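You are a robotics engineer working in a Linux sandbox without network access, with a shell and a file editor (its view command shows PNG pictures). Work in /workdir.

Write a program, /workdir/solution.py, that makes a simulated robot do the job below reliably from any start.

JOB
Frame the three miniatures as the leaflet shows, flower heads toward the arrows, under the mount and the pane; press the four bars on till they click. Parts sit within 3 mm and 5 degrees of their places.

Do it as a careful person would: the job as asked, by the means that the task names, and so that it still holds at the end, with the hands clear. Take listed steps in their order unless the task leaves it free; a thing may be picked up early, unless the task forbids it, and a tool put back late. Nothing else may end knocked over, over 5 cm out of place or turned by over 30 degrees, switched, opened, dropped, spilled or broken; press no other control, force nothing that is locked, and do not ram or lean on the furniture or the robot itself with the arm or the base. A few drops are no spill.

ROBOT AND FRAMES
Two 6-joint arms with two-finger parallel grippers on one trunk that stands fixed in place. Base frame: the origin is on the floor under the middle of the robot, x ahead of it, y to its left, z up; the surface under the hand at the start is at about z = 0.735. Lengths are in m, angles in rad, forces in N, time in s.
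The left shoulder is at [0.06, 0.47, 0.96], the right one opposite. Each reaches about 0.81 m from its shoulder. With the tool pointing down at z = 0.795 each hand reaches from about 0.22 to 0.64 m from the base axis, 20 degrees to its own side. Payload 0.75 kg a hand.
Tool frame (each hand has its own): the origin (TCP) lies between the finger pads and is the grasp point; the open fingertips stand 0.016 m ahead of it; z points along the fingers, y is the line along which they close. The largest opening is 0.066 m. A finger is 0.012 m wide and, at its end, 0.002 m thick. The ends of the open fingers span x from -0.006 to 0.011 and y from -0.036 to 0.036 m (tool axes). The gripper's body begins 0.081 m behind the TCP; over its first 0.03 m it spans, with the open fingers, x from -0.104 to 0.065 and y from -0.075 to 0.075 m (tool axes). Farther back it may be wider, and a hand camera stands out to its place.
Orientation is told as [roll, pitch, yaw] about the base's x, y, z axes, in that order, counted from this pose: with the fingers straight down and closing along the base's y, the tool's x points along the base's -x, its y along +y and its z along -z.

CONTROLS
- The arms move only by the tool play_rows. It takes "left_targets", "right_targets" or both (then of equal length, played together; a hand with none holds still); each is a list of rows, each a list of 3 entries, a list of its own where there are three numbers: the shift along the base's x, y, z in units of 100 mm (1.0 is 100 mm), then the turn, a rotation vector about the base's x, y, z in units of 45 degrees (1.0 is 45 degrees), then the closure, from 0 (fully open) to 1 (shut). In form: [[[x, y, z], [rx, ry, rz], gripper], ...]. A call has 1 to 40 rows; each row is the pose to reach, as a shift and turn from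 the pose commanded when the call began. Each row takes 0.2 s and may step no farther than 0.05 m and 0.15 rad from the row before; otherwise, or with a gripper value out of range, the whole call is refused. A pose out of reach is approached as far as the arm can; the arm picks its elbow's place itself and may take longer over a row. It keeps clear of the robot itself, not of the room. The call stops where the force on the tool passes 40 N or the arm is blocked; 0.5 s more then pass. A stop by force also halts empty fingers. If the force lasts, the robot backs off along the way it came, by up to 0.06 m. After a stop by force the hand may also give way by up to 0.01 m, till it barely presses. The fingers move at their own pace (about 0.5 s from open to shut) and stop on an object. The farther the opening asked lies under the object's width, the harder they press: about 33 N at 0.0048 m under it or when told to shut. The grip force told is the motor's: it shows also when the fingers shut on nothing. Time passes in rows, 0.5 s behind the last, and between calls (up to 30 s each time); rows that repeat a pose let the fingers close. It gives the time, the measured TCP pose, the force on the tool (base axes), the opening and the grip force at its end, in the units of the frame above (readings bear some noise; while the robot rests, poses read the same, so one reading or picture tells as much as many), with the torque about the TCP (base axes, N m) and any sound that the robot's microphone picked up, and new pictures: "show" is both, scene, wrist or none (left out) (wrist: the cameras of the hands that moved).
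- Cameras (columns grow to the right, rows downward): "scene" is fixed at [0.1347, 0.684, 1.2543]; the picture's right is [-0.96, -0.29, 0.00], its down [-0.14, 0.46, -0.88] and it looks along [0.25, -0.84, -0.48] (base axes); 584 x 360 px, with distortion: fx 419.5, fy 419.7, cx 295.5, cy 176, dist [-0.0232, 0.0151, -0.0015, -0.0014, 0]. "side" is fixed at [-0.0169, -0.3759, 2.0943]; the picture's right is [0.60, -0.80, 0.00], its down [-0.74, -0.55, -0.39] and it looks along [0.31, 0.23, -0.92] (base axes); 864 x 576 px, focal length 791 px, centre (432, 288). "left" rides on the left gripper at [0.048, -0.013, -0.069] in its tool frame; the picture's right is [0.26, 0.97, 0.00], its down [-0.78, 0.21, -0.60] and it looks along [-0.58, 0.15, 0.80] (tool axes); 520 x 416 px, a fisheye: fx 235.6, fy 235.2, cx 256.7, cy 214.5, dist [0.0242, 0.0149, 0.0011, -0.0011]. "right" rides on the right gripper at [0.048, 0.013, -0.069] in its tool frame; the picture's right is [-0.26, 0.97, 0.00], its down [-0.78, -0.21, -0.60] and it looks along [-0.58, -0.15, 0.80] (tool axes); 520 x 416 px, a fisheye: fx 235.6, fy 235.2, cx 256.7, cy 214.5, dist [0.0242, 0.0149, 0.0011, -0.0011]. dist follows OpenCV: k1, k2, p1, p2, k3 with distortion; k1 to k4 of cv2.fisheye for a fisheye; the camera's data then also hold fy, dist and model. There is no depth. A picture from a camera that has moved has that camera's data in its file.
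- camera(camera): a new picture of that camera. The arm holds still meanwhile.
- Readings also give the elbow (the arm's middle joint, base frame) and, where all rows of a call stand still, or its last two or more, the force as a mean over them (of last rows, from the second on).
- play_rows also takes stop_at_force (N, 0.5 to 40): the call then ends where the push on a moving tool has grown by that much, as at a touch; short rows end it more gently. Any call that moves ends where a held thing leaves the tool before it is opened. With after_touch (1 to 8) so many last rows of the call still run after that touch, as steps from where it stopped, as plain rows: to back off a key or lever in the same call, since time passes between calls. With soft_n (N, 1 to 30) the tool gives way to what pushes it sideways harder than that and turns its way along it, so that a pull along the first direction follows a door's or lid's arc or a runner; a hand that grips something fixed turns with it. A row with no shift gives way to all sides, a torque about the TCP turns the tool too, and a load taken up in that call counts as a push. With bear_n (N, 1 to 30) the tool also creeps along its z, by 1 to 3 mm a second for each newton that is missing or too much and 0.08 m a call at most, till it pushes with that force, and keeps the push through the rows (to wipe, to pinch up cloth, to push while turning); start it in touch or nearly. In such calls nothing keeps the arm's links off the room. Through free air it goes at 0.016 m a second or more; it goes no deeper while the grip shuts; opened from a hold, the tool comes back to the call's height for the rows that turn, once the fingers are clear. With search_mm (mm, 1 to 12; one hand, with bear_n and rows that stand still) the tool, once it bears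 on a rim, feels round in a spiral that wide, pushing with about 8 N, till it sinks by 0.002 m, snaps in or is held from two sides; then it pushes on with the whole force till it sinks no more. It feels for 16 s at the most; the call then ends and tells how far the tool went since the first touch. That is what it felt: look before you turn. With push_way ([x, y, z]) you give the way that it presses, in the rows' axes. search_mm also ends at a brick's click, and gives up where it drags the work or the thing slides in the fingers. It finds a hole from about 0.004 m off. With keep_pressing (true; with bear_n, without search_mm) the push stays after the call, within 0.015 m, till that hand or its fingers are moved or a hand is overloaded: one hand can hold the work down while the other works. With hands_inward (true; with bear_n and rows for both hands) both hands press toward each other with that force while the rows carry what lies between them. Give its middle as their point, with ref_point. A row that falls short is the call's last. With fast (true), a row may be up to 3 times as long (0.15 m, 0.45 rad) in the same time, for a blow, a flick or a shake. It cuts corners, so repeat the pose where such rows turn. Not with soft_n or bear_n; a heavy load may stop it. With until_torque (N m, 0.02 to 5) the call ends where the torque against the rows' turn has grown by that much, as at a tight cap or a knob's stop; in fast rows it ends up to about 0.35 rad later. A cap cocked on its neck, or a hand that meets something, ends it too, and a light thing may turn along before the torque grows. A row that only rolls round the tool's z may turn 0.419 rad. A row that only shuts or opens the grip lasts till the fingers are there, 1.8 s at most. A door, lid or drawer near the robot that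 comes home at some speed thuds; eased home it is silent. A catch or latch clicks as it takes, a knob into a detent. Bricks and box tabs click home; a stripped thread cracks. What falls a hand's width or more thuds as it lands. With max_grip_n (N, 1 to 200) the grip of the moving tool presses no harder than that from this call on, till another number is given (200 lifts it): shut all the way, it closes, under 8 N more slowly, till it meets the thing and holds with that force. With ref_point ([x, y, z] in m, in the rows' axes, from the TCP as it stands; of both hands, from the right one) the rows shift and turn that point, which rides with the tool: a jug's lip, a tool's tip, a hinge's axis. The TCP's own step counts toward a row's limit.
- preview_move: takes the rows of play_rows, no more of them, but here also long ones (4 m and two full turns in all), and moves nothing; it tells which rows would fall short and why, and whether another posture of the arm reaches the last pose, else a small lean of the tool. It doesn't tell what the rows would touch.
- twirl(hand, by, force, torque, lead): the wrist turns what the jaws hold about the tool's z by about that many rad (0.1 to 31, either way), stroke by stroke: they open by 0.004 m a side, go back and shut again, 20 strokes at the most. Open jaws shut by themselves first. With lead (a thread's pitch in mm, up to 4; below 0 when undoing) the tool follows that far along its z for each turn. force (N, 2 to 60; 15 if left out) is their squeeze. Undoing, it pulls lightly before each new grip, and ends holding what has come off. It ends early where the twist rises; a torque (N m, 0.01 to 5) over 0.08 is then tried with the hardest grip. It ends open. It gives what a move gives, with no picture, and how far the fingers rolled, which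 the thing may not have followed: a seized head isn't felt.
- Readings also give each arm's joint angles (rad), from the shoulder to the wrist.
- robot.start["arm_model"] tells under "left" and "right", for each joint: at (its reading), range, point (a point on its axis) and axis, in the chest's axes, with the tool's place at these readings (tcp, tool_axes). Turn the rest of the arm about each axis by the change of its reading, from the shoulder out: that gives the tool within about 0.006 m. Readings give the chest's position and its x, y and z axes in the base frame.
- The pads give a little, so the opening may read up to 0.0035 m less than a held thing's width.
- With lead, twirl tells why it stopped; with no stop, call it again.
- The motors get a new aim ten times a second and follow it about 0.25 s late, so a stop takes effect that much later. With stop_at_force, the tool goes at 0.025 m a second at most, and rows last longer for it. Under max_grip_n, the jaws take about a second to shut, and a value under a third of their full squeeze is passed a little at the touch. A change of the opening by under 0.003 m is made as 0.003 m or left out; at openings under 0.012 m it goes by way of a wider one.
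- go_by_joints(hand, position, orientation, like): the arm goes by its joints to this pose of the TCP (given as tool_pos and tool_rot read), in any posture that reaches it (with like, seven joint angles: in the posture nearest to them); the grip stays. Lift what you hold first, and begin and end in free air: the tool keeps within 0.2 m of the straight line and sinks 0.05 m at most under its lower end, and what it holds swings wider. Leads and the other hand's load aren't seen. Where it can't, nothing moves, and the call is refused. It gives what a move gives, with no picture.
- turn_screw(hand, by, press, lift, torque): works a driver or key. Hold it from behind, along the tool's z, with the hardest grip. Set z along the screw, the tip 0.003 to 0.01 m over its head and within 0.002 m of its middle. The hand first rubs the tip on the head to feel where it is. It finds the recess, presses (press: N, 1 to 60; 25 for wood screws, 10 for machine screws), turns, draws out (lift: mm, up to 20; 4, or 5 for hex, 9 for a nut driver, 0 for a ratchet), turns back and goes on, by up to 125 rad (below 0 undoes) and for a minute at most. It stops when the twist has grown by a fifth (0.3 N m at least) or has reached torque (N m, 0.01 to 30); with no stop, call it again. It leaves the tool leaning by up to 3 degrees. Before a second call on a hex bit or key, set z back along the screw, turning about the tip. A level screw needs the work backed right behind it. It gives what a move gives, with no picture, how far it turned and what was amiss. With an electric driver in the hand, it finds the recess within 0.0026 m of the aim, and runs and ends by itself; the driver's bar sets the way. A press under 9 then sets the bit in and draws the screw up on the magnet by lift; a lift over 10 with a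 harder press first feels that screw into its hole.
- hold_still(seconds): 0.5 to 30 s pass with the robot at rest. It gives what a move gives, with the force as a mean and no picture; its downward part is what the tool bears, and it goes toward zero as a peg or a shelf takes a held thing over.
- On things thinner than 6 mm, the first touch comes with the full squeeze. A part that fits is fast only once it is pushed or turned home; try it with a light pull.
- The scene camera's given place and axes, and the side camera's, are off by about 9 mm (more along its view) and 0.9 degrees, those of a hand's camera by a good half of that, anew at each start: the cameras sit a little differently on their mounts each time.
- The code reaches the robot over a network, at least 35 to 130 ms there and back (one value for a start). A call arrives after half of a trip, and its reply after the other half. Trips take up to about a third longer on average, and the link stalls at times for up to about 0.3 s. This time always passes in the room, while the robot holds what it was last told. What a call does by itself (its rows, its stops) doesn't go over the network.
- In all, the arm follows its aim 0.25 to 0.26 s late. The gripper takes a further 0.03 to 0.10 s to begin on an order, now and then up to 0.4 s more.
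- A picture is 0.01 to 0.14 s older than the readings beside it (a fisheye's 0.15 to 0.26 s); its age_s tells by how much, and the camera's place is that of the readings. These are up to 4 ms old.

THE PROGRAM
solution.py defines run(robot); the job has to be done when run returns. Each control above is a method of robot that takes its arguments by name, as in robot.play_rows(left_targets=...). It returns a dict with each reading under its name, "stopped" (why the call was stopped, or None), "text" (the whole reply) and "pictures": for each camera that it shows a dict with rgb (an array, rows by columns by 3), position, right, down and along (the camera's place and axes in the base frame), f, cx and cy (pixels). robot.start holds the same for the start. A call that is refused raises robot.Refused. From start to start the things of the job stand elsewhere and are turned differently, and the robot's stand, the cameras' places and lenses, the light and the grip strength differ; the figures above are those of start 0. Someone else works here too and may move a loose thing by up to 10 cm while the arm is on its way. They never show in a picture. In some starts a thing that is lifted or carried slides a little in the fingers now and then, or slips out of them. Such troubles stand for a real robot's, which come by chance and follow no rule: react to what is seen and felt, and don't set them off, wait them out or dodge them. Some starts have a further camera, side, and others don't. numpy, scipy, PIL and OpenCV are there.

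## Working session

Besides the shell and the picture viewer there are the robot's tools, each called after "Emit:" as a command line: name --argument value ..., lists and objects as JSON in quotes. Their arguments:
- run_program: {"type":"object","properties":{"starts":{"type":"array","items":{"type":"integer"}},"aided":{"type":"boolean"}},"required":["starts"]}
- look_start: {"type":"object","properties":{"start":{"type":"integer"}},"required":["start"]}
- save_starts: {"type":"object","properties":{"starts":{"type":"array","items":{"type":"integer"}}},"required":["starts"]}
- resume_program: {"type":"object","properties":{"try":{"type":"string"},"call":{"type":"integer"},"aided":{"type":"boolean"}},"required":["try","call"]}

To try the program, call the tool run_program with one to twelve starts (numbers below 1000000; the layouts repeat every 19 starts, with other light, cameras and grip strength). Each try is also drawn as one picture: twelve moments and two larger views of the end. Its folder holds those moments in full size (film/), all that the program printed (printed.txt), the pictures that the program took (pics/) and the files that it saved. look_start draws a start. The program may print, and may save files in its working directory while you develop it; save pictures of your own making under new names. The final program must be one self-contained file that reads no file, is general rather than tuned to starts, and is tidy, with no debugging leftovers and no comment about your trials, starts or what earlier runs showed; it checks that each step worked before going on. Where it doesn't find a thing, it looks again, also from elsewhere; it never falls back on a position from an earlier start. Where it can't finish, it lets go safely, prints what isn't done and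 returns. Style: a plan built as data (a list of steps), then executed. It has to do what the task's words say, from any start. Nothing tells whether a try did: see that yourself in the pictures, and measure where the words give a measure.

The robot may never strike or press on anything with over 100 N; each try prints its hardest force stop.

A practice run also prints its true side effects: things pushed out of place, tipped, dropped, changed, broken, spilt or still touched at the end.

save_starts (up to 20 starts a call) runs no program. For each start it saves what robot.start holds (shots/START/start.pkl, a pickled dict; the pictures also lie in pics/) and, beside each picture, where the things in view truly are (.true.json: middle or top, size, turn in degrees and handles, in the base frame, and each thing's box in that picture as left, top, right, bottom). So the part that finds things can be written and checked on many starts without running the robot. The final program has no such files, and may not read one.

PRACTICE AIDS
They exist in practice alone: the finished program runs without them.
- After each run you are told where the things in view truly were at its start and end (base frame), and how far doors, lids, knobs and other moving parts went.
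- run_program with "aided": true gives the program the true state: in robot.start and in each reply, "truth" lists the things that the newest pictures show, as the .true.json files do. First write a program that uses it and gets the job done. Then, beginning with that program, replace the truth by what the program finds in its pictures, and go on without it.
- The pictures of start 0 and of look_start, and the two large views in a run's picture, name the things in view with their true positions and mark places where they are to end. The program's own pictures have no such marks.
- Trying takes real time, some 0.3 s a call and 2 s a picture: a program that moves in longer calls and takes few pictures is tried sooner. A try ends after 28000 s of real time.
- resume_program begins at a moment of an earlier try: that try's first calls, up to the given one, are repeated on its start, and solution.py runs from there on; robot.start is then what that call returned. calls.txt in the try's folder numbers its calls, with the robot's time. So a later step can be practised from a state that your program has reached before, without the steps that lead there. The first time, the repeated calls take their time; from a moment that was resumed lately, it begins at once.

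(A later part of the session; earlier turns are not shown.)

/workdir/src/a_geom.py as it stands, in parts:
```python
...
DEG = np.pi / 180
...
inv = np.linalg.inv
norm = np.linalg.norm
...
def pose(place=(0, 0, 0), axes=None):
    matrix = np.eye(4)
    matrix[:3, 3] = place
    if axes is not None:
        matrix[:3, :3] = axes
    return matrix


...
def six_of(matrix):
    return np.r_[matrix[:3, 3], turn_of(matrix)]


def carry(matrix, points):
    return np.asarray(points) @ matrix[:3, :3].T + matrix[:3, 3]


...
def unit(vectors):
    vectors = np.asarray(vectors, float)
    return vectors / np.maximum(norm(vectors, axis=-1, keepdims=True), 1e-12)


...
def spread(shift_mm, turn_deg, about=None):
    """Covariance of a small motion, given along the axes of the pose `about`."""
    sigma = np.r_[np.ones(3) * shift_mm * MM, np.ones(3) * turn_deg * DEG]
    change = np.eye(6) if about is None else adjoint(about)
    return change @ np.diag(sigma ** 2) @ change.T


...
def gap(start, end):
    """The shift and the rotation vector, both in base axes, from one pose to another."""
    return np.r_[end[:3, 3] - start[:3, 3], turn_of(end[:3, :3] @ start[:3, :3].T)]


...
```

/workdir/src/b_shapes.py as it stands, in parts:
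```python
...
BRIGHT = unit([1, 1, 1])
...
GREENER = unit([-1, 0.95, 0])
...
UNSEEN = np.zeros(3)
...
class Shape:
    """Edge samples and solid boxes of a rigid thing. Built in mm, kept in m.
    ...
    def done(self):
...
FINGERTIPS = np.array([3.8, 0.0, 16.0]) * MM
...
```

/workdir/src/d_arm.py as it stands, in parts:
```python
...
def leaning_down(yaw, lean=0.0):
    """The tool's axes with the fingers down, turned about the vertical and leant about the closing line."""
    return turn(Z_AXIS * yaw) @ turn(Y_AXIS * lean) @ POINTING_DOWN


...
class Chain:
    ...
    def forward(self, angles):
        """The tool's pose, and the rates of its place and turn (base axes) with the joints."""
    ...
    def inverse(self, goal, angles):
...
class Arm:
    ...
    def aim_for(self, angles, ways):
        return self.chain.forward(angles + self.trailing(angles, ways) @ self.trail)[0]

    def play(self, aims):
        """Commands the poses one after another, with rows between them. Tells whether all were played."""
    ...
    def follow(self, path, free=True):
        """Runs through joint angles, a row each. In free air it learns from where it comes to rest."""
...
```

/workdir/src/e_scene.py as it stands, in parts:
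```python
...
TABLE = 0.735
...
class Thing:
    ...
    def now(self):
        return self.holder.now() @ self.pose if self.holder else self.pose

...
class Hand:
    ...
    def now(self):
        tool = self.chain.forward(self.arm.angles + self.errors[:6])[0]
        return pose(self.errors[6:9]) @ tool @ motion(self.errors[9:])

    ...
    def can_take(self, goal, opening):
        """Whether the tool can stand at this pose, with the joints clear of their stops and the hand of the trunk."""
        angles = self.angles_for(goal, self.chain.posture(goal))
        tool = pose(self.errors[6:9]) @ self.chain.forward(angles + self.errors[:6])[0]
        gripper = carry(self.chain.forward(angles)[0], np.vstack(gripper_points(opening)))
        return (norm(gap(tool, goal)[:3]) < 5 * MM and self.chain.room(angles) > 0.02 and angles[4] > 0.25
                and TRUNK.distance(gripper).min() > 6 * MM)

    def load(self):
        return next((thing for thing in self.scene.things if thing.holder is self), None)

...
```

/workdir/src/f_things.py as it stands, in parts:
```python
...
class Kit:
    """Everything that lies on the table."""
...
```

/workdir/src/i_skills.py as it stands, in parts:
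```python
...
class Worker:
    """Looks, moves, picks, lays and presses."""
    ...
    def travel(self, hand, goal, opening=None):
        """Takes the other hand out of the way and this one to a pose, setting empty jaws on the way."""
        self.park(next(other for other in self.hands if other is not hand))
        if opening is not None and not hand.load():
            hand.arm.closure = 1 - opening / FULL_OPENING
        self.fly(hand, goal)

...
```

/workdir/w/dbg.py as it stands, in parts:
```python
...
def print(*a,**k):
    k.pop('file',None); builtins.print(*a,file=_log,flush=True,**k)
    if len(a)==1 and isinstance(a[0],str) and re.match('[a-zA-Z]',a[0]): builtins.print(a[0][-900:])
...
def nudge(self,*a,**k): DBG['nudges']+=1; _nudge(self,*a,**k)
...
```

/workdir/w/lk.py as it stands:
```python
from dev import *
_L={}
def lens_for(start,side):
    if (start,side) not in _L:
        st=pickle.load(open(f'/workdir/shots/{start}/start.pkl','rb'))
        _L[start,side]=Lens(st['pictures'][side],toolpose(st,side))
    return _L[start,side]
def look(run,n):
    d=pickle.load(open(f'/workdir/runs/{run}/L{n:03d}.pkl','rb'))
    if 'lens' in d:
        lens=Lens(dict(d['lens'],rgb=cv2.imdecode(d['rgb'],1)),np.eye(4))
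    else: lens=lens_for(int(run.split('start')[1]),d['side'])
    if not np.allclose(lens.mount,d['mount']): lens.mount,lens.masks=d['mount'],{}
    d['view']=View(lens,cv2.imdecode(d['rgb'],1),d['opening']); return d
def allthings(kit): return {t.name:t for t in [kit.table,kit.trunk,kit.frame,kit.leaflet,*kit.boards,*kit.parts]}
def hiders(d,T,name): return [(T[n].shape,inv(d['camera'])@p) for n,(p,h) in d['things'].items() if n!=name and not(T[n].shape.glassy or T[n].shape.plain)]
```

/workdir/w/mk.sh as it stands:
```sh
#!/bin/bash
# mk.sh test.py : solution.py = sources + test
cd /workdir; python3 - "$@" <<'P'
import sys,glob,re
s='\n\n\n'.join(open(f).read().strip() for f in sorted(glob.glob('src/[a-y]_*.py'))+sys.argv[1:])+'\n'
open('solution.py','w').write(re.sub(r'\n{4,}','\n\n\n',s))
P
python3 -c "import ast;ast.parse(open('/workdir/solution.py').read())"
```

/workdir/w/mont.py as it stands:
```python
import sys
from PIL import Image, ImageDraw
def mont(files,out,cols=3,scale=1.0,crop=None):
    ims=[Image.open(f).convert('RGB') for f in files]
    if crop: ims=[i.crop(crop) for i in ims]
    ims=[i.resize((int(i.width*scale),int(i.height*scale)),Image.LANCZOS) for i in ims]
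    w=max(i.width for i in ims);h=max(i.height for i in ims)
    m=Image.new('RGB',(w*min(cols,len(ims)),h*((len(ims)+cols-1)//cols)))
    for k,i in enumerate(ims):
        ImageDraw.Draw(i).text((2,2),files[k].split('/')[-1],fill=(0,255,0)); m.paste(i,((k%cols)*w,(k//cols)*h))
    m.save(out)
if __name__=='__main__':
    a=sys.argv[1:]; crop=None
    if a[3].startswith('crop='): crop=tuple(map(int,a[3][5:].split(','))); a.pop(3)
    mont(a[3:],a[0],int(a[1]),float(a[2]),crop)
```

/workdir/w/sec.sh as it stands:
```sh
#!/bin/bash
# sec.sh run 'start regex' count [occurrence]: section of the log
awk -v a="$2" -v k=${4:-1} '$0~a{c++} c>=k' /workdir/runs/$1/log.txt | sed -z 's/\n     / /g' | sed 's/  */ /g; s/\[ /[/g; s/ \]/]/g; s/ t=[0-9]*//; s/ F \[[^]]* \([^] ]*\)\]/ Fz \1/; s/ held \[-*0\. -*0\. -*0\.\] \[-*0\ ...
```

```bash
cd /workdir
w/sec.sh 013_start39 '== lay first long bar' 75 1 190 | grep -v -E ' tool \[' 
```

```text
== lay first long bar right grip [6.2 -1.3 19.6] lean 6 roll 5 on frame from [500.9 -157.2 772.8] to [368.5 -35.9 760.2]
 L141 c418 n0 flong=:193/0.95(0.3mm,1.1d) frame:199/1.00 part [0.4 2.1 48.3] [0.6 0.6 -0.3] Fz -3.8 w 20.1
 L142 c420 n0 flong=:185/0.91x0.48 frame:177/0.99(1.2mm,0.3d) part [-0.1 1.5 19.7] [0.2 0.1 0.] Fz 3.8 w 20.1
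 L143 c422 n1 flong=:176/0.86x0.39 frame:167/0.99 part [-0.1 0. 8.8] [-0.4 0.1 0.2] Fz 3.7 w 20.1
 L144 c424 n1 flong=:177/0.86x0.39(0.6mm,1.1d) frame:162/1.00 part [0.2 -0.3 5.] [-0.7 0.1 0.] Fz 4.2 w 20.1
 L145 c426 n1 flong:178/0.86x0.39(0.6mm,1.4d) frame:159/1.00 held [0. 0.4 -0.5] [1.4 -0.1 -0.3] part [-0. -0.1 1.5] [0.6 0.2 -0.4] Fz 6.5 w 20.1
 TRUTH long frame bar [366. -32. 768.] 95.0 0
 L146 c429 n0 frame:190/1.00 flong:179/0.74x0.42(1.8mm,0.5d) part [-0.8 -0.6 1.7] [-0.4 0.3 -0.3] Fz -6.8 w 28.2
== touch first long bar [0. 0. 13.2] right lean 0
 L147 c431 n0 frame:211/0.98 flong:126/0.85(0.5mm,1.1d)
 L148 c433 n0 frame:167/1.00 flong:122/0.98
 >> c437 heard: snap
 tips [0.2 0.6 11.7] z 37.50 Fz 4.3

 L149 c439 n4 frame:274/0.97
== pick second long bar right grip [-51. 0. 19.] lean 10 roll 0 on frame from [398.5 -321.1 740.9] to [442.2 -29.3 760.2]
 L155 c453 n0 slongW:166/0.97x0.71(0.7mm,1.1d) frame:61/0.95 held [0.5 -0.2 0.7] [-0.8 0.1 -0.1] w 20.1
 L156 c455 n0 slong=:169/0.93 frame:72/0.93 held [0.5 -0.2 0.7] [-0.8 0.1 -0.1] w 20.1
== lay second long bar right grip [-50.4 0.2 18.4] lean 10 roll 1 on frame from [398.7 -320.6 770.] to [442.6 -29.3 760.1]
 L157 c457 n0 slong:160/0.93x0.33 frame:178/0.93 held [-0.1 -0.1 0.1] [-0.7 0.3 -0.] part [-3.1 2.1 40.3] [1.1 0.5 0.3] Fz 2.1 w 20.1
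 L158 c459 n0 slong=:158/0.92x0.33 frame:192/0.99 held [-0.1 -0.1 0.1] [-0.7 0.3 -0.] part [0.8 -1.4 22.2] [-0.2 0.1 -0.3] Fz 4.6 w 20.1
 L159 c466 n6 slong=:138/0.81x0.33 frame:194/1.00 held [-0.1 -0.1 0.1] [-0.7 0.3 -0.] part [-0.3 -0.1 8.9] [-0.2 0.2 -0.1] Fz -0.7 w 20.1
 L160 c468 n1 slong=:132/0.77x0.33 frame:216/1.00 held [-0.1 -0.1 0.1] [-0.7 0.3 -0.] part [0.1 -0.2 5.5] [-0.3 0.1 0.2] Fz 3.1 w 20.1
 L161 c470 n1 slong=:133/0.77x0.33 frame:214/1.00 held [-0.1 -0.1 0.1] [-0.7 0.3 -0.] part [0.4 -0.5 4.8] [-0.3 0.1 0.2] Fz 6.3 w 20.1
 L162 c472 n1 slong=:136/0.79x0.33 frame:214/1.00 held [-0.1 -0.1 0.1] [-0.7 0.3 -0.] part [0.4 -0.6 4.7] [-0.4 -0. 0.1] Fz 8.4 w 20.1
 L163 c474 n1 slong:133/0.77x0.33 frame:214/1.00 held [-0.1 0. 0.4] [-0.4 0. -0.1] part [0.5 -0.8 5.1] [-0.8 -0.3 -0.] Fz 8.9 w 20.1
 L164 c480 n5 slong=:146/0.86x0.33 frame:193/1.00 held [-0.1 0. 0.4] [-0.4 0. -0.1] part [-0.4 -0.1 9.5] [-0.5 -0. -0.2] Fz -2.5 w 20.1
 L165 c482 n1 slong=:131/0.77x0.33 frame:197/1.00 held [-0.1 0. 0.4] [-0.4 0. -0.1] part [0.7 0.1 6.2] [-0.5 -0.3 0.3] Fz 3.6 w 20.1
 L166 c484 n1 slong=:135/0.79x0.33 frame:214/1.00 held [-0.1 0. 0.4] [-0.4 0. -0.1] part [1.1 -1.2 6.2] [-0.9 -0.6 0.1] Fz 8. w 20.1
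 L167 c486 n1 slong=:135/0.79x0.33 frame:213/1.00 held [-0.1 0. 0.4] [-0.4 0. -0.1] part [1. -1.2 6.2] [-0.9 -0.6 0.1] Fz 9.8 w 20.1
 L168 c488 n1 slong=:135/0.79x0.33 frame:214/1.00 held [-0.1 0. 0.4] [-0.4 0. -0.1] part [1. -1.1 6.2] [-0.8 -0.8 0.] Fz 8.6 w 20.1
 L169 c496 n7 slong=:145/0.84x0.33 frame:195/1.00 held [-0.1 0. 0.4] [-0.4 0. -0.1] part [0. -0.1 8.9] [-0.2 -0.3 -0.1] Fz -1.8 w 20.1
 L170 c498 n1 slong=:131/0.76x0.33 frame:151/0.75x0.51(1.3mm,0.1d) held [-0.1 0. 0.4] [-0.4 0. -0.1] part [-0.1 1.4 4.9] [-0.4 -0.4 0.5] Fz 2.1 w 20.1
 L171 c500 n1 slong=:134/0.78x0.33 frame:211/1.00 held [-0.1 0. 0.4] [-0.4 0. -0.1] part [-0.4 0.2 2.6] [-0.3 -0.1 0.1] Fz 3.7 w 20.1
 L172 c502 n1 slong=:133/0.78x0.33 frame:211/1.00 held [-0.1 0. 0.4] [-0.4 0. -0.1] part [-0.3 0. 2.3] [-0.3 -0.1 0.] Fz 3.6 w 20.1
 TRUTH long frame bar [441. -24. 768.] 96.0 0
 L173 c505 n0 frame:254/0.99 slong:164/0.77(1.5mm,1.6d) part [-0.4 0. 1.4] [-1.5 -0.3 -0.] Fz -6.7 w 28.2
== touch second long bar [0. 0. 13.2] right lean 10
 L174 c507 n0 frame:148/0.70(1.0mm,0.3d) slong!:94/0.39
 L175 c509 n0 frame:163/0.85 slong:98/0.46
 tips [5.5 -4.2 13.7] z 40.36 Fz 9.1
 [0.5 0.5 -0.1] 12N [0.7 0.7 -0.3] 15N >> c521 heard: snap
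 [1. 1.4 -1.1] 12N
 L176 c523 n9 frame:255/0.97
== pick first short bar right grip [3.8 0. 19.] lean 0 roll 0 on frame from [277.7 -184. 740.2] to [415.1 -132.5 760.2]
 L182 c535 n0 fshort=:83/0.84 frame:15/0.87 held [-1. -0.1 -0.] [-0.3 0.4 -0.2] w 20.1
 L183 c537 n0 fshort=:80/0.81x0.76 frame:74/0.97 held [-1. -0.1 -0.] [-0.3 0.4 -0.2] w 20.1
== lay first short bar right grip [4.8 -0.1 19.] lean 0 roll 0 on frame from [278.8 -182.3 770.8] to [414.8 -132.3 760.2]
 L184 c539 n0 fshortW:77/0.84x0.52 frame:353/0.98 held [0.1 0. -0.5] [-0.9 0.2 0.2] part [-2.4 -1.9 43.5] [-1.1 0.2 0.2] Fz 1.6 w 20.1
 L185 c541 n0 fshort=:73/0.79x0.38 frame:312/0.95 held [0.1 0. -0.5] [-0.9 0.2 0.2] part [0.9 0.8 20.7] [-0. -0.2 0.1] Fz 4.8 w 20.1
 L186 c544 n2 fshort=:74/0.93x0.65 frame:273/0.93 held [0.1 0. -0.5] [-0.9 0.2 0.2] part [0.2 0.3 7.2] [-0.2 0.3 -0.] Fz -1.1 w 20.1
 L187 c546 n1 fshort=:78/0.98 frame:271/0.93 held [0.1 0. -0.5] [-0.9 0.2 0.2] part [0. 0.1 3.5] [-0. 0.5 -0.1] Fz 3.7 w 20.1
 L188 c548 n1 fshort=:79/1.00 frame:264/0.92 held [0.1 0. -0.5] [-0.9 0.2 0.2] part [0.2 -0. 1.] [0.2 0.2 0.2] Fz 1.4 w 20.1
 TRUTH short frame bar [414. -129. 768.] -85.0 0
 L189 c551 n0 frame:345/0.97 fshort:93/0.73(1.1mm,0.8d) part [0.1 -0. 1.] [-0.5 0. -0.3] Fz -7.4 w 28.2
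== touch first short bar [0. 0. 13.2] right lean 0
 L190 c553 n0 frame:363/0.98 fshort:76/0.91
 L191 c555 n0 frame:312/0.95(1.0mm,0.2d) fshort:68/0.96
 tips [0.6 1.3 13.1] z 39.00 Fz 10.3
 [0.1 -0. 0.] 12N [0.3 0.3 -0.1] 17N [1. 0.8 -0.2] 22N >> c566 heard: snap
 [1.7 1.2 -1.3] 24N
 TRUTH green window mount [406. -26. 756.] -84.0 0
 L192 c568 n7 frame:407/0.98(2.3mm,0.4d)
== pick second short bar right grip [17.5 0. 17.5] lean 30 roll 0 on frame from [292.3 -300.3 740.4] to [398. 72.3 760.1]
```

```bash
cd /workdir; cat > w/x8.py <<'E'
import pickle
np.set_printoptions(suppress=True,precision=1,linewidth=220)
def run(robot):
    W=Worker(robot); log=[]
    for hand,spots in ((W.hands[1],[(.40,-.1,0,0),(.52,-.13,-90,20),(.33,-.05,90,5)]),(W.hands[0],[(.42,.15,0,10),(.36,.05,90,0)])):
        for x,y,yaw,lean in spots:
            goal=pose((x,y,TABLE+.1),leaning_down(yaw*DEG,lean*DEG))
            if not hand.can_take(goal,.06): goal=pose((x,y,TABLE+.1),leaning_down(-yaw*DEG,lean*DEG))
            try: W.travel(hand,goal,.06)
            except Trouble as e: print(e); continue
            pts=np.array([(.1,0,0),(-.1,0,0)])
            for k in range(12):
                n0=0
                for c in range(6):
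                    off=np.abs(carry(goal,pts)-carry(hand.now(),pts))
                    if off[:,:2].max()<.0007 and off[:,2].max()<.0013: break
                    W.nudge(hand,goal,pts); n0+=1
                a=hand.arm.angles.copy(); step=np.eye(6)[1]*.014
                if k%2==0: hand.arm.follow([a+step],False)
                else:
                    cmd=hand.chain.inverse(hand.arm.aim,a); new=hand.chain.inverse(hand.arm.aim_for(a+step,np.eye(6)[1]),a); cmd[1]=new[1]
                    hand.arm.play([hand.chain.forward(cmd)[0]]*2)
                d=hand.arm.angles-a; e=gap(hand.chain.forward(a+np.eye(6)[1]*d[1])[0],hand.arm.read)
                log.append((hand.side,x,k%2,n0,d*1e3,e*1e3))
    pickle.dump(log,open('log.pkl','wb'))
E
w/mk.sh w/x8.py
```

```text
(no output)
```

Emit:
run_program --starts '[45]'

```text
start 45: the program ran to its end; ended at 282 s after 255 calls; force stops 0; side effects: none; picture: runs/014_start45/film.png
truly, at the start (base frame, m): triple picture frame middle [0.473, 0.077, 0.751], turned -95.0 degrees; pink cosmos miniature middle [0.38, 0.283, 0.749], turned -85.0 degrees; purple agapanthus miniature middle [0.366, 0.442, 0.749], turned -85.0 degrees; yellow daisy miniature middle [0.373, 0.363, 0.749], turned -85.0 degrees; green window mount middle [0.458, 0.37, 0.75], turned -85.0 degrees; clear pane middle [0.547, 0.377, 0.75], turned -85.0 degrees; long frame bar middle [0.617, -0.18, 0.746], turned -179.0 degrees; long frame bar middle [0.475, -0.22, 0.747], turned -90.0 degrees; short frame bar middle [0.307, -0.222, 0.745], turned 113.0 degrees; short frame bar middle [0.324, 0.022, 0.741], turned 156.0 degrees; board for frame bars middle [0.45, -0.22, 0.738], turned -90.0 degrees; board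 for pictures middle [0.458, 0.37, 0.742], turned -85.0 degrees; leaflet middle [0.672, 0.065, 0.882], turned -90.0 degrees
truly, at the end (base frame, m): triple picture frame middle [0.473, 0.077, 0.751], turned -95.0 degrees; pink cosmos miniature middle [0.38, 0.283, 0.749], turned -85.0 degrees; purple agapanthus miniature middle [0.366, 0.442, 0.749], turned -85.0 degrees; yellow daisy miniature middle [0.373, 0.363, 0.749], turned -85.0 degrees; green window mount middle [0.458, 0.37, 0.75], turned -85.0 degrees; clear pane middle [0.547, 0.377, 0.75], turned -85.0 degrees; long frame bar middle [0.617, -0.18, 0.746], turned -179.0 degrees; long frame bar middle [0.475, -0.22, 0.747], turned -90.0 degrees; short frame bar middle [0.307, -0.222, 0.745], turned 113.0 degrees; short frame bar middle [0.324, 0.022, 0.741], turned 156.0 degrees; board for frame bars middle [0.45, -0.22, 0.738], turned -90.0 degrees; leaflet middle [0.672, 0.065, 0.882], turned -90.0 degrees; board for pictures middle [0.458, 0.37, 0.742], turned -85.0 degrees
```

```bash
cd /workdir; python3 - <<'E'
import pickle,numpy as np
np.set_printoptions(suppress=True,precision=1,linewidth=220)
L=pickle.load(open('runs/014_start45/log.pkl','rb'))
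for v in (0,1):
    print('variant',v)
    for s,x,k,n,d,e in L:
        if k==v: print(s[0],x,n,d,'e %.2f'%np.hypot(*e[:2]))
E
```

```text
variant 0
r 0.4 0 [ 0.7 11.6  3.6 -1.2 -6.7  1.2] e 0.19
r 0.4 6 [ 0.6  9.8 -0.5  1.1 -3.   0.2] e 0.92
r 0.4 2 [ 0.5  9.2  1.9 -1.   0.3  2.9] e 0.68
r 0.4 2 [-0.6 10.5  1.6  0.4 -2.2 -0.8] e 0.24
r 0.4 2 [-0.   8.2  3.6  0.3 -4.7 -0.2] e 0.24
r 0.4 1 [ 0.1  7.4  2.5 -2.1 -4.9  1. ] e 0.36
r 0.52 1 [-0.4 12.  -0.5 -0.3  2.5 -1.6] e 0.36
r 0.52 6 [ 1.  12.5 -1.4 -1.  -1.2  1. ] e 0.68
r 0.52 6 [ 0.2  9.   6.   0.9 -5.2 -0.9] e 0.77
r 0.52 6 [-0.7 16.2  3.8  4.8 -0.9 -2.3] e 0.89
r 0.52 2 [-0.3  9.3 10.3  6.5 -4.8 -4.6] e 2.12
r 0.52 2 [ 0.4 16.4  1.4  0.2 -2.5  2.7] e 0.20
r 0.33 1 [ 0.5 14.8  2.3  3.  -0.1 -6.6] e 1.12
r 0.33 5 [-0.4 18.3 -0.1  0.9  1.1 -0.8] e 0.21
r 0.33 2 [ 0.8 17.7 -3.  -1.   2.3  1.8] e 0.56
r 0.33 5 [-0.2 14.2 -1.7 -0.5 -2.2  0.6] e 1.00
r 0.33 2 [ 0.  17.3 -6.3  1.4  0.4  1.1] e 1.96
r 0.33 2 [ 0.7 13.  -0.2 -2.   0.2  2.9] e 0.07
l 0.42 6 [-0.4  7.7  0.5  0.7  0.3  0.5] e 0.22
l 0.42 3 [ 0.1 11.7 -0.7  0.1  0.5 -1.2] e 0.15
l 0.42 3 [-0.8 16.7 -0.2 -0.2 -0.9 -0.7] e 0.49
l 0.42 2 [-0.3 12.9  5.2 -0.2 -1.2 -0.3] e 1.47
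l 0.42 2 [-0.1 14.2  1.3 -2.6  0.4 -0.1] e 0.76
l 0.42 4 [-0.1 15.7  0.1  0.1 -1.7  0. ] e 0.31
l 0.36 4 [ 1.  14.8 -0.4 -4.2  1.3  2.7] e 0.27
l 0.36 1 [ 0.8 18.8 -0.9 -1.9  5.4  1.6] e 0.79
l 0.36 4 [ 0.2 17.5 -1.1  0.4 -1.4 -0.8] e 0.66
l 0.36 1 [ 0.4 16.4 -0.2 -0.7 -3.2  0.8] e 0.71
l 0.36 4 [ 0.6 13.3  6.9  1.4 -8.3  0.2] e 0.82
l 0.36 4 [ 0.3 18.2 -1.  -0.8  4.4 -0.3] e 0.57
variant 1
r 0.4 4 [-0.4 10.5 -1.7 -1.   2.6  1. ] e 0.38
r 0.4 4 [ 0.8 11.3  0.8 -3.2  4.2  2. ] e 1.13
r 0.4 3 [ 0.2 11.5 -1.3 -1.9  0.5  2. ] e 0.41
r 0.4 1 [ 0.6  7.1  3.9 -1.3 -5.3  1.1] e 0.24
r 0.4 4 [ 0.2 12.1  1.2  0.4 -3.4 -0. ] e 0.34
r 0.4 1 [ 0.   7.6  4.4 -0.4 -2.8  1.2] e 0.88
r 0.52 6 [ 0.5 14.6 -6.2 -1.4  7.   1.6] e 0.52
r 0.52 3 [ 0.2 11.3  4.6  4.4 -1.5 -4. ] e 1.26
r 0.52 6 [ 0.6 15.1  0.8  1.8  6.3  1.6] e 1.72
r 0.52 1 [-0.2 16.3 -5.1  5.   0.8 -1.2] e 1.65
r 0.52 3 [  0.3  14.    8.6   3.  -11.2   0.5] e 0.44
r 0.52 5 [-0.1 14.8  0.5 -0.5  4.8  2.3] e 1.09
r 0.33 6 [ 0.2 16.3 -1.1 -1.  -0.4  0.3] e 0.47
r 0.33 2 [ 0.3 13.9  0.3 -0.  -0.1 -6. ] e 0.17
r 0.33 5 [ 0.9 16.6  7.  -1.9 -3.5  1.6] e 1.55
r 0.33 1 [ 0.1 16.7 -1.4 -0.9  3.  -0.8] e 0.18
r 0.33 1 [-0.3 15.4  5.3  0.2 -4.1 -0.3] e 0.90
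r 0.33 6 [-0.1 18.2  0.4 -1.5 -8.8  1.2] e 1.66
l 0.42 5 [-0.4 10.7 -0.8  0.6 -6.3 -0.7] e 1.53
l 0.42 3 [ 0.4 17.7  7.6  1.   0.8  0.2] e 2.69
l 0.42 2 [-0.1 10.1 -1.2 -0.2 -1.  -1. ] e 0.60
l 0.42 2 [-0.1 16.4  0.4 -0.8 -0.6  0.3] e 0.22
l 0.42 4 [ 0.1 12.6  1.6 -0.  -5.1 -0.5] e 0.46
l 0.42 2 [ 0.2 14.5  5.3 -0.2 -7.8 -1. ] e 0.19
l 0.36 2 [ 0.6 14.1  4.9 -0.2 -3.2  1.7] e 0.98
l 0.36 3 [-0.1 16.6  1.3  0.8  3.5 -0.3] e 1.13
l 0.36 5 [-0.3 15.4  0.9  1.3 -9.3 -0.7] e 1.57
l 0.36 2 [-0.7 17.8  0.3  1.7 -4.8 -0.2] e 0.86
l 0.36 4 [-0.8 14.2 -2.3  1.6  1.4 -8.4] e 0.47
l 0.36 1 [ 0.3 19.9 -1.6 -0.4  4.8  6.6] e 0.44
```

```bash
cd /workdir
cat > w/g1.py <<'E'
from lk import *
import glob,sys
np.set_printoptions(suppress=True,precision=1,linewidth=200)
kit=Kit(); T=allthings(kit)
run=sys.argv[1]; base={}
for f in sorted(glob.glob(f'/workdir/runs/{run}/L*.pkl')):
    n=int(f[-7:-4]); raw=pickle.load(open(f,'rb'))
    held=[k for k,(p,h) in raw['things'].items() if h=='hand' and 'bar' in k]
    if not held or not int(sys.argv[2])<=n<=int(sys.argv[3]): base={}; continue
    d=look(run,n); name=held[0]; t=T[name]; at=inv(d['camera'])@d['things'][name][0]
    at=base.setdefault(name,at)
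    heldp=d['mount']@at
    out=[]
    for sh in (t.shape,t.inlaid):
        doubt=spread([2,.3,2],[.3,3,1],inv(heldp)@pose(FINGERTIPS))
        fit=d['view'].fit(sh,at,doubt,(),3.0); e=six_of(inv(at)@fit.pose)
        out.append('%d/%.2f x%.2f %s %s'%(fit.found,fit.share,fit.crosswise,e[:3]*1e3,e[3:]/DEG))
    print(n,name[:8],' | '.join(out).replace('  ',' '))
E
cd w; export OMP_NUM_THREADS=1 OPENBLAS_NUM_THREADS=1; python3 g1.py 013_start39 139 172 | awk 'NR%2==1'; grep -n -E '^== (lay|pick) second long' ../runs/013_start45/log.txt | cut -c1-60; ./sec.sh 013_start45 '== lay second long' 2 1 60
```

```text
139 first lo 201/0.98 x0.74 [ 0.3 0. -0. ] [ 0. -0. 0.] | 113/0.98 x0.74 [ 0.5 -0. -0.5] [ 0. -0.1 0. ]
141 first lo 196/0.95 x0.91 [ 0.2 -0.1 -0.4] [ 0. -0. -0.1] | 111/0.97 x0.91 [ 0.6 -0.1 -0.5] [ 0.  0.1 -0.1]
143 first lo 177/0.86 x0.39 [ 0. -0.1 -0.6] [ 0. -0. -0.1] | 109/0.94 x0.39 [ 0. -0.1 -0.6] [ 0.  0.1 -0.1]
145 first lo 177/0.86 x0.39 [ 0. -0.1 -0.7] [ 0.  0.1 -0.4] | 109/0.95 x0.39 [ 0. -0.1 -0.7] [ 0.  0.3 -0.4]
156 second l 167/0.98 x1.00 [0.5 0. 0.2] [-0.1 0. -0. ] | 94/0.99 x1.00 [ 0.3 -0.  0.6] [ 0. -0.3 -0.1]
158 second l 157/0.91 x0.33 [-0.  0.1 0.2] [0.1 0.1 0. ] | 90/0.94 x0.33 [ 0. -0.  0.7] [ 0. -0.1 0. ]
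160 second l 132/0.77 x0.33 [0. 0.1 0.4] [ 0.1 -0.1 0. ] | 90/0.94 x0.33 [ 0. -0.  0.7] [ 0. -0.2 -0. ]
162 second l 135/0.79 x0.33 [-0.  0.  0.3] [ 0.1 0.1 -0.1] | 90/0.94 x0.33 [ 0. -0.  0.6] [ 0. -0.1 -0.1]
164 second l 147/0.86 x0.33 [ 0. -0.  0.6] [ 0.1 -0.2 -0.1] | 90/0.94 x0.33 [ 0. -0.  0.5] [ 0. -0.1 -0.1]
166 second l 135/0.79 x0.33 [-0. -0. 0.] [ 0.1 0.3 -0.2] | 89/0.94 x0.33 [-0. -0.1 0.2] [ 0.  0.3 -0.2]
168 second l 136/0.79 x0.33 [-0.  0. -0.1] [ 0.1 0.7 -0.1] | 89/0.94 x0.33 [-0. -0. 0.] [ 0.  0.6 -0.1]
170 second l 128/0.74 x0.33 [-0.  0. -0.2] [ 0.1 0.8 -0.1] | 89/0.94 x0.33 [-0. -0. 0.] [ 0.  0.7 -0.1]
172 second l 133/0.78 x0.33 [-0.  0.1 0.2] [ 0.  0.2 -0. ] | 89/0.94 x0.33 [-0.  0.  0.3] [-0.  0.2 -0. ]
486:== pick second long bar right grip [79.   0.  16.8] lean
501:== lay second long bar right grip [78.1 -0.2 16.3] lean 
572:== pick second long bar left grip [-32.4   4.7  20.6] le
594:== pick second long bar left grip [-52.3   0.   18.8] le
598:== pick second long bar left grip [-52.3   0.   18.8] le
619:== lay second long bar left grip [-55.8  -0.1  16.2] lea
659:== pick second long bar left grip [-74.5   0.   18.8] le
674:== lay second long bar left grip [-75.5  -0.2  17.7] lea
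682:== lay second long bar left grip [-77.9  -0.2  16.3] lea
686:== lay second long bar left grip [-79.6  -0.3  14.7] lea
== lay second long bar right grip [78.1 -0.2 16.3] lean 34 r
 L242 c669 n0 slong=:133/0.73 frame:206/0.98 part [3.2 -1.4 
```

```bash
cd /workdir/w; export OMP_NUM_THREADS=1 OPENBLAS_NUM_THREADS=1; python3 g1.py 013_start45 240 266 | awk 'NR%2==1'; python3 mont.py /tmp/a.png 2 0.7 crop=200,100,900,700 ../runs/013_start39/L156.jpg ../runs/013_start39/L160.jpg
```

```text
240 second l 162/0.88 x0.30 [0.1 0.1 0.1] [-0. -0.1 0. ] | 97/0.93 x0.30 [ 0.  0. -0.3] [0. 0.2 0. ]
242 second l 134/0.73 x0.80 [ 0.2 -0.3 0.4] [0.2 0.2 0.3] | 102/0.98 x0.80 [ 0.4 -0.3 -0. ] [0.2 0.3 0.3]
244 second l 144/0.79 x0.80 [-0.7 -0.2 0.9] [0.2 0.5 0.3] | 101/0.98 x0.80 [-0.4 -0.3 -0.1] [0.2 0.3 0.3]
246 second l 146/0.80 x0.90 [-0.6 -0.2 0.9] [0.2 0.5 0.3] | 102/0.99 x0.90 [-0.3 -0.3 -0.1] [0.2 0.3 0.3]
248 second l 141/0.79 x0.70 [-0.8 -0.3 2.3] [0.2 1.7 0.4] | 100/0.98 x0.80 [-0.6 -0.5 1. ] [0.3 1.2 0.4]
250 second l 135/0.75 x0.70 [-0.8 -0.5 2.3] [0.3 1.6 0.5] | 99/0.97 x0.70 [-0.6 -0.6 1.5] [0.3 1.6 0.5]
252 second l 117/0.66 x0.70 [-0.8 -0.7 4.1] [0.3 3.4 0.5] | 96/0.97 x0.70 [-0.7 -0.7 3.9] [0.3 3.5 0.5]
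254 second l 144/0.85 x1.00 [-1.1 -0.8 10.5] [0.3 8.5 0.5] | 95/1.00 x1.00 [-1. -0.9 9.8] [0.3 8.2 0.6]
256 second l 129/0.78 x1.00 [-1.5 -0.7 13.6] [ 0.2 10.7 0.4] | 91/0.98 x1.00 [-1.5 -0.8 13.4] [ 0.2 10.6 0.4]
258 second l 109/0.69 x0.90 [-2.9 -1.2 18. ] [ 0.4 13.3 0.7] | 57/0.63 x1.00 [-5.3 -2.5 10.2] [1.1 6.7 1.8]
260 second l 80/0.38 x0.30 [-0.7 -2.4 8. ] [1.2 5.6 2. ] | 50/0.51 x0.30 [-0.6 -2.4 7.7] [1.2 5.1 2. ]
```

View /tmp/a.png

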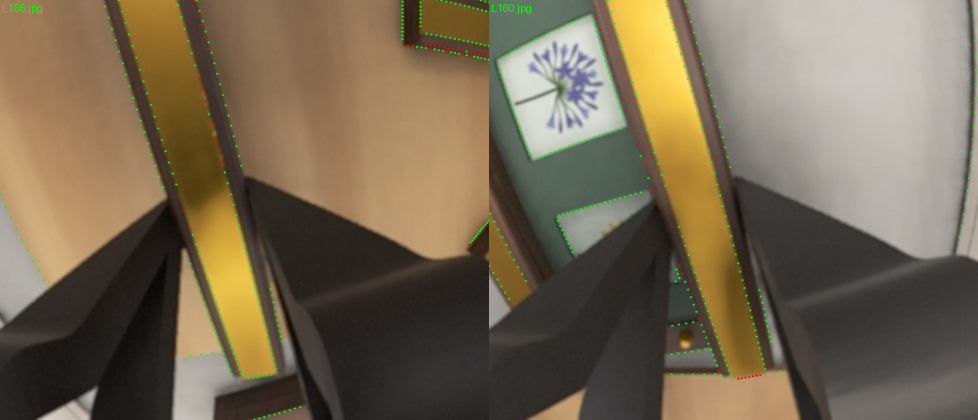

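```bash
cd /workdir/w; export OMP_NUM_THREADS=1 OPENBLAS_NUM_THREADS=1; cat > g2.py <<'E'
from lk import *
import glob,sys
np.set_printoptions(suppress=True,precision=1,linewidth=200)
kit=Kit(); T=allthings(kit)
def mshape(c,crease):
    s=Shape(firm=.2); u,v,top,w=95,30,2,19
    for rim in ([(top,c,BRIGHT,top)] if crease else [(top,c,UNSEEN),(0,UNSEEN,c)]):
        s.rim(-u,u,-v,v,*rim)
        for m in (-60,0,60): s.rim(m-w,m+w,-w,w,*rim,hole=True,step=2)
    s.boxes=list(kit.mount.shape.boxes); return s.done()
V={'crease':mshape(GREENER,1),'sil':mshape(GREENER,0),'sil2':mshape(unit([-1,.7,.1]),0),'inlaid':kit.mount.inlaid}
for run in sys.argv[1:]:
  R={}
  for f in sorted(glob.glob(f'/workdir/runs/{run}/L*.pkl')):
    n=int(f[-7:-4]); raw=pickle.load(open(f,'rb'))
    if 'mount' not in raw['things'] or raw['things'].get('pane',(0,0))[1] in('hand','frame'): continue
    p,h=raw['things']['mount']
    if norm(p[:3,3]-raw['tool'][:3,3])>.09: continue
    d=look(run,n); at=inv(d['camera'])@p; fr=d['things'].get('frame',(np.eye(4),))[0]; rel=inv(fr)@p
    kind=str(h)+('-low' if h=='hand' and norm(rel[:2,3])<.02 and rel[2,3]<.032 else '-high' if h=='hand' and norm(rel[:2,3])<.02 else '')
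    for k,sh in V.items():
        if k=='inlaid' and kind not in('frame','hand-low'): continue
        fit=d['view'].fit(sh,at,spread(1,1),hiders(d,T,'mount'),3.0); e=six_of(inv(at)@fit.pose)
        R.setdefault((kind,k),[]).append(np.r_[fit.found,fit.share*100,fit.error*100,e[:3]*1e3,e[3:]/DEG])
  print(run)
  for (kind,k),r in sorted(R.items()):
    r=np.array(r); print('  %-10s %-7s'%(kind,k),len(r),'found %d share %d/%d err %d'%(r[:,0].mean(),r[:,1].mean(),r[:,1].min(),r[:,2].mean()),r[:,3:].mean(0),r[:,3:].std(0))
E
python3 g2.py 013_start45 013_start39 013_start57 | sed 's/  */ /g'
```

```text
013_start45
 None crease 8 found 172 share 97/94 err 23 [ 0. 0. 0. 0.1 -0. 0. ] [0. 0. 0.1 0. 0. 0. ]
 None sil 8 found 175 share 71/60 err 29 [ 0.1 0.1 -0.1 0.1 0.1 0. ] [0. 0.1 0.2 0.1 0.1 0. ]
 None sil2 8 found 174 share 69/55 err 29 [ 0.1 0.1 -0.1 -0. 0. -0. ] [0. 0. 0.1 0.1 0. 0. ]
 frame crease 13 found 164 share 72/65 err 33 [-0.1 -0. 0.1 0.1 -0.1 0. ] [0.2 0.1 0.2 0.2 0.2 0.1]
 frame inlaid 13 found 170 share 91/76 err 19 [-0. 0.1 -0.3 0.2 -0.1 -0.1] [0.1 0.2 0.5 0.7 0.6 0.2]
 frame sil 13 found 286 share 91/86 err 29 [-0. 0.1 -0.2 -0.2 -0.1 -0.1] [0.2 0.2 0.4 0.3 0.3 0.1]
 frame sil2 13 found 229 share 75/68 err 32 [-0. 0.1 -0.3 0. -0.4 -0.1] [0.1 0.2 0.5 0.6 0.6 0.1]
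 hand crease 7 found 192 share 79/72 err 26 [ 0.1 -0. 0. -0. 0. -0. ] [0.1 0. 0.1 0.1 0. 0. ]
 hand sil 7 found 299 share 95/78 err 27 [ 0.1 0. -0.2 -0.1 0. -0. ] [0.1 0. 0.1 0.1 0.1 0. ]
 hand sil2 7 found 294 share 93/79 err 23 [ 0.1 0.1 -0.3 -0.2 0. -0. ] [0.1 0. 0.1 0.1 0. 0. ]
 hand-high crease 10 found 192 share 84/76 err 30 [ 0. -0. -0. 0.1 0. -0. ] [0.1 0.1 0.1 0.4 0.1 0.1]
 hand-high sil 10 found 231 share 73/62 err 35 [ 0.1 0.1 -0.2 -0.1 0.1 -0. ] [0. 0.1 0.2 0.5 0.2 0. ]
 hand-high sil2 10 found 226 share 71/60 err 31 [ 0.1 0.1 -0.2 -0.1 0.1 -0. ] [0. 0.1 0.2 0.5 0.1 0. ]
 hand-low crease 35 found 165 share 81/57 err 33 [ 0. -0. 0. 0.2 -0. 0. ] [0.1 0.1 0.1 0.2 0.1 0. ]
 hand-low inlaid 35 found 161 share 82/68 err 28 [ 0.2 0.1 -0.7 -0.3 -0.3 -0.1] [0.2 0.2 0.5 0.3 0.8 0.2]
 hand-low sil 35 found 257 share 83/66 err 31 [ 0.1 0.1 -0.4 -0.2 0. -0. ] [0.1 0.1 0.1 0.2 0.2 0.1]
 hand-low sil2 35 found 212 share 68/49 err 33 [ 0.1 0.1 -0.3 -0.2 -0.1 -0. ] [0.1 0.1 0.2 0.2 0.2 0.1]
013_start39
 None crease 8 found 136 share 95/88 err 24 [-0. -0. 0.1 -0.1 -0.1 -0. ] [0.1 0.1 0.1 0.1 0.1 0.1]
 None sil 8 found 144 share 71/51 err 35 [ 0.1 0.1 -0. 0. 0. -0. ] [0.1 0.1 0.2 0.1 0. 0. ]
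 None sil2 8 found 130 share 64/44 err 29 [-0. -0. 0.1 -0. -0. -0. ] [0. 0. 0.1 0.1 0. 0. ]
 frame crease 7 found 188 share 77/56 err 32 [ 0.1 0. 0.1 -0.3 -0. -0. ] [0.1 0. 0.1 0.3 0. 0. ]
 frame inlaid 7 found 148 share 82/75 err 23 [ 0. -0. -0.2 -0.1 -0.2 0. ] [0.1 0.1 0.1 0.4 0.2 0. ]
 frame sil 7 found 248 share 80/70 err 28 [ 0.1 -0. -0.1 -0.1 -0. -0. ] [0. 0.1 0.1 0.1 0.1 0. ]
 frame sil2 7 found 204 share 66/62 err 29 [ 0.1 -0. -0.1 0.1 -0.1 -0. ] [0.1 0.1 0.2 0.3 0.1 0. ]
 hand crease 11 found 203 share 81/71 err 27 [-0. 0.1 0. -0.2 -0. -0. ] [0. 0. 0.2 0.2 0.1 0. ]
 hand sil 11 found 273 share 95/87 err 26 [-0.1 0. -0.2 -0.3 -0.1 -0.1] [0.1 0. 0.1 0.2 0.1 0. ]
 hand sil2 11 found 270 share 94/82 err 21 [-0.1 0. -0.3 -0.3 -0.1 -0.1] [0. 0. 0.1 0.3 0.1 0. ]
 hand-high crease 7 found 201 share 83/78 err 32 [-0. -0. -0.1 -0.4 -0. -0. ] [0.1 0. 0.2 0.3 0.1 0. ]
 hand-high sil 7 found 195 share 70/60 err 32 [-0.1 -0.1 -0.2 -0.1 -0.1 -0. ] [0.1 0. 0.2 0.4 0.2 0. ]
 hand-high sil2 7 found 195 share 70/49 err 30 [-0.1 -0.1 -0.2 -0.1 -0.1 -0. ] [0.1 0. 0.2 0.4 0.1 0. ]
 hand-low crease 29 found 145 share 72/57 err 36 [-0. -0.1 -0. 0.2 0. -0. ] [0.1 0.1 0.2 0.2 0.2 0.1]
 hand-low inlaid 29 found 122 share 83/54 err 23 [-0.1 0.1 -0.8 0.3 -0.2 -0. ] [0.3 0.8 0.9 0.3 0.4 0.2]
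 hand-low sil 29 found 180 share 77/62 err 27 [ 0. -0.2 -0.5 0.4 0.1 -0.1] [0.1 0.2 0.3 0.2 0.2 0.1]
 hand-low sil2 29 found 151 share 64/48 err 28 [ 0. -0.2 -0.4 0.5 0.1 -0.1] [0. 0.2 0.2 0.3 0.2 0.1]
013_start57
 None crease 8 found 170 share 96/91 err 22 [-0.1 -0. 0. -0.2 -0. 0. ] [0.1 0.1 0. 0.1 0.1 0. ]
 None sil 8 found 161 share 70/56 err 28 [-0.1 -0.1 0. -0.1 -0. -0. ] [0.1 0.1 0.1 0.2 0.1 0.1]
 None sil2 8 found 169 share 74/66 err 29 [-0. -0.1 -0. -0.1 0. -0. ] [0.1 0.1 0.1 0.1 0.1 0. ]
 frame crease 1 found 124 share 76/76 err 20 [-0. 0. 0. 0.1 -0. 0. ] [0. 0. 0. 0. 0. 0.]
 frame inlaid 1 found 161 share 100/100 err 9 [-0.3 -0. 0.2 -0.4 0.1 -0.1] [0. 0. 0. 0. 0. 0.]
 frame sil 1 found 250 share 98/98 err 20 [-0.2 -0.1 0. 0.3 -0.1 -0. ] [0. 0. 0. 0. 0. 0.]
 frame sil2 1 found 228 share 91/91 err 30 [-0.3 -0.1 0.1 -0. -0. -0. ] [0. 0. 0. 0. 0. 0.]
 hand crease 2 found 145 share 88/86 err 17 [-0. 0. 0.1 -0. -0.1 -0. ] [0. 0. 0.1 0. 0.1 0. ]
 hand sil 2 found 209 share 88/76 err 25 [ 0. -0. -0. -0.1 -0. -0. ] [0. 0. 0. 0.1 0. 0. ]
 hand sil2 2 found 207 share 87/75 err 25 [ 0. -0. -0.1 -0. -0. -0. ] [0. 0. 0. 0.1 0. 0. ]
 hand-high crease 2 found 150 share 90/81 err 34 [ 0.2 -0. -0.2 0.2 -0.1 0. ] [0. 0.1 0. 0.2 0.1 0.1]
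 hand-high sil 2 found 161 share 68/60 err 39 [ 0.2 -0.2 -0.5 0.3 0.1 -0. ] [0.1 0. 0.2 0.1 0.1 0.1]
 hand-high sil2 2 found 155 share 65/47 err 35 [ 0.2 -0.2 -0.6 0.3 -0. -0. ] [0.1 0.1 0.3 0.2 0.3 0.1]
 hand-low crease 5 found 110 share 71/58 err 25 [ 0.1 -0.1 -0.2 0.3 -0.2 0.1] [0.1 0.1 0.2 0.2 0.1 0. ]
 hand-low inlaid 5 found 124 share 86/72 err 21 [-0.1 -0.2 -0.3 0.2 -0.1 -0.1] [0.1 0. 0.3 0.3 0.5 0.1]
 hand-low sil 5 found 194 share 86/75 err 27 [ 0. -0.2 -0.4 0.6 0.1 -0. ] [0.2 0.1 0.1 0.2 0.1 0. ]
 hand-low sil2 5 found 168 share 75/70 err 32 [-0.1 -0.2 -0.5 0.5 0.2 -0. ] [0.1 0.1 0.3 0.4 0.3 0.1]
```

```bash
cd /workdir; w/sec.sh 013_start45 '== lay second long bar right' 22 1 200 | sed 's/slong//; s/ w 20.1//'
```

```text
== lay second long bar right grip [78.1 -0.2 16.3] lean 34 roll 0 on frame from [620.7 -172.8 757.3] to [515.5 80.3 760.4]
 L242 c669 n0 =:133/0.73 frame:206/0.98 part [3.2 -1.4 39.4] [-0.2 -0.8 -0.3] Fz -5.7 w 20.2
 L243 c671 n0 =:146/0.80 frame:243/0.98 part [0.9 1.4 20.1] [0.4 0.1 -0.2] Fz 3.2 w 20.2
 L244 c680 n8 =:144/0.79 frame:245/0.98 part [-1.4 1.6 10.7] [-0. 0.1 -0.2] Fz -1.7 w 20.2
 L245 c686 n5 =:146/0.80 frame:240/0.98 part [-0.6 0. 8.7] [0.1 -0. 0.2] Fz -2.7 w 20.2
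 L246 c688 n1 =:145/0.79 frame:240/0.98 part [0.2 0.6 5.4] [0.2 0.1 -0.2] Fz -1.4 w 20.2
 L247 c690 n1 =:143/0.78x0.60 frame:241/0.98 part [-0.4 0.1 5.5] [0.1 0.5 -0.2] Fz 6.3 w 20.2
 L248 c692 n1 :142/0.79x0.70(1.2mm,0.9d) frame:241/0.98 held [-0.3 0. -0.4] [0.1 -0.8 0.3] part [-0.4 -0.1 3.8] [0.3 1. 0.2] Fz 5. w 20.2
 L249 c694 n1 =:141/0.79x0.70 frame:239/0.98 held [-0.3 0. -0.4] [0.1 -0.8 0.3] part [0.2 0.1 3.1] [0.1 0.4 -0.] Fz 4.3 w 20.2
 L250 c703 n8 W:144/0.79x0.70(0.9mm,2.1d) frame:237/0.98 held [0.5 0.3 -0.8] [1.7 -2. 1.3] part [0.8 0.1 9.] [1.6 1.1 0.] Fz -1.3 w 20.0
 L251 c712 n8 :142/0.79x0.70(2.0mm,1.4d) frame:231/0.98 held [0.4 0.4 -0.4] [2.6 -3. 1.6] part [0.7 0.2 9.1] [1.7 1.1 0.] Fz -2.6 w 20.0
 L252 c721 n8 W:164/0.78x0.70(3.1mm,3.2d) frame:209/1.00 held [0.6 0.5 0.] [4.7 -5. 2.9] part [0.1 0.6 11.7] [2.6 1.9 -0.1] Fz -0.8 w 20.0
 L253 c723 n1 :143/0.70(1.9mm,1.7d) frame:207/1.00 held [0.4 0.5 0.2] [5.5 -6.3 3.6] part [0.8 0.7 7.7] [1.9 1.3 -0.2] Fz 6.6 w 20.0
 L254 c725 n1 W:131/0.67(5.8mm,4.7d) frame:205/1.00 held [1.5 0.8 0.2] [6.4 -10.9 3.4] part [0.2 1. 9.2] [1.2 4.7 -0.6] Fz 6.2 w 20.2
 L255 c727 n1 :109/0.56 frame:204/1.00(2.4mm,0.4d) held [1.4 0.9 -0.2] [6.8 -11.6 3.7] part [0.8 -0.5 6.1] [1.6 2.7 -0.4] Fz 5.4 w 20.2
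 TRUTH triple picture frame [471. 71. 751.] -97.0 0
 TRUTH pink cosmos miniature [478. 130. 752.] -97.0 0
 TRUTH purple agapanthus miniature [471. 71. 752.] -96.0 0
 TRUTH yellow daisy miniature [464. 11. 752.] -96.0 0
 TRUTH green window mount [471. 70. 756.] 84.0 0
 TRUTH clear pane [470. 72. 758.] -97.0 0
 L256 c729 n1 =:109/0.57 frameW:202/0.90(4.5mm,0.7d) held [1.4 0.9 -0.2] [6.8 -11.6 3.7] part [0.3 -0.8 4.7] [0.5 1.8 0.3] Fz 5.3 w 20.2
```

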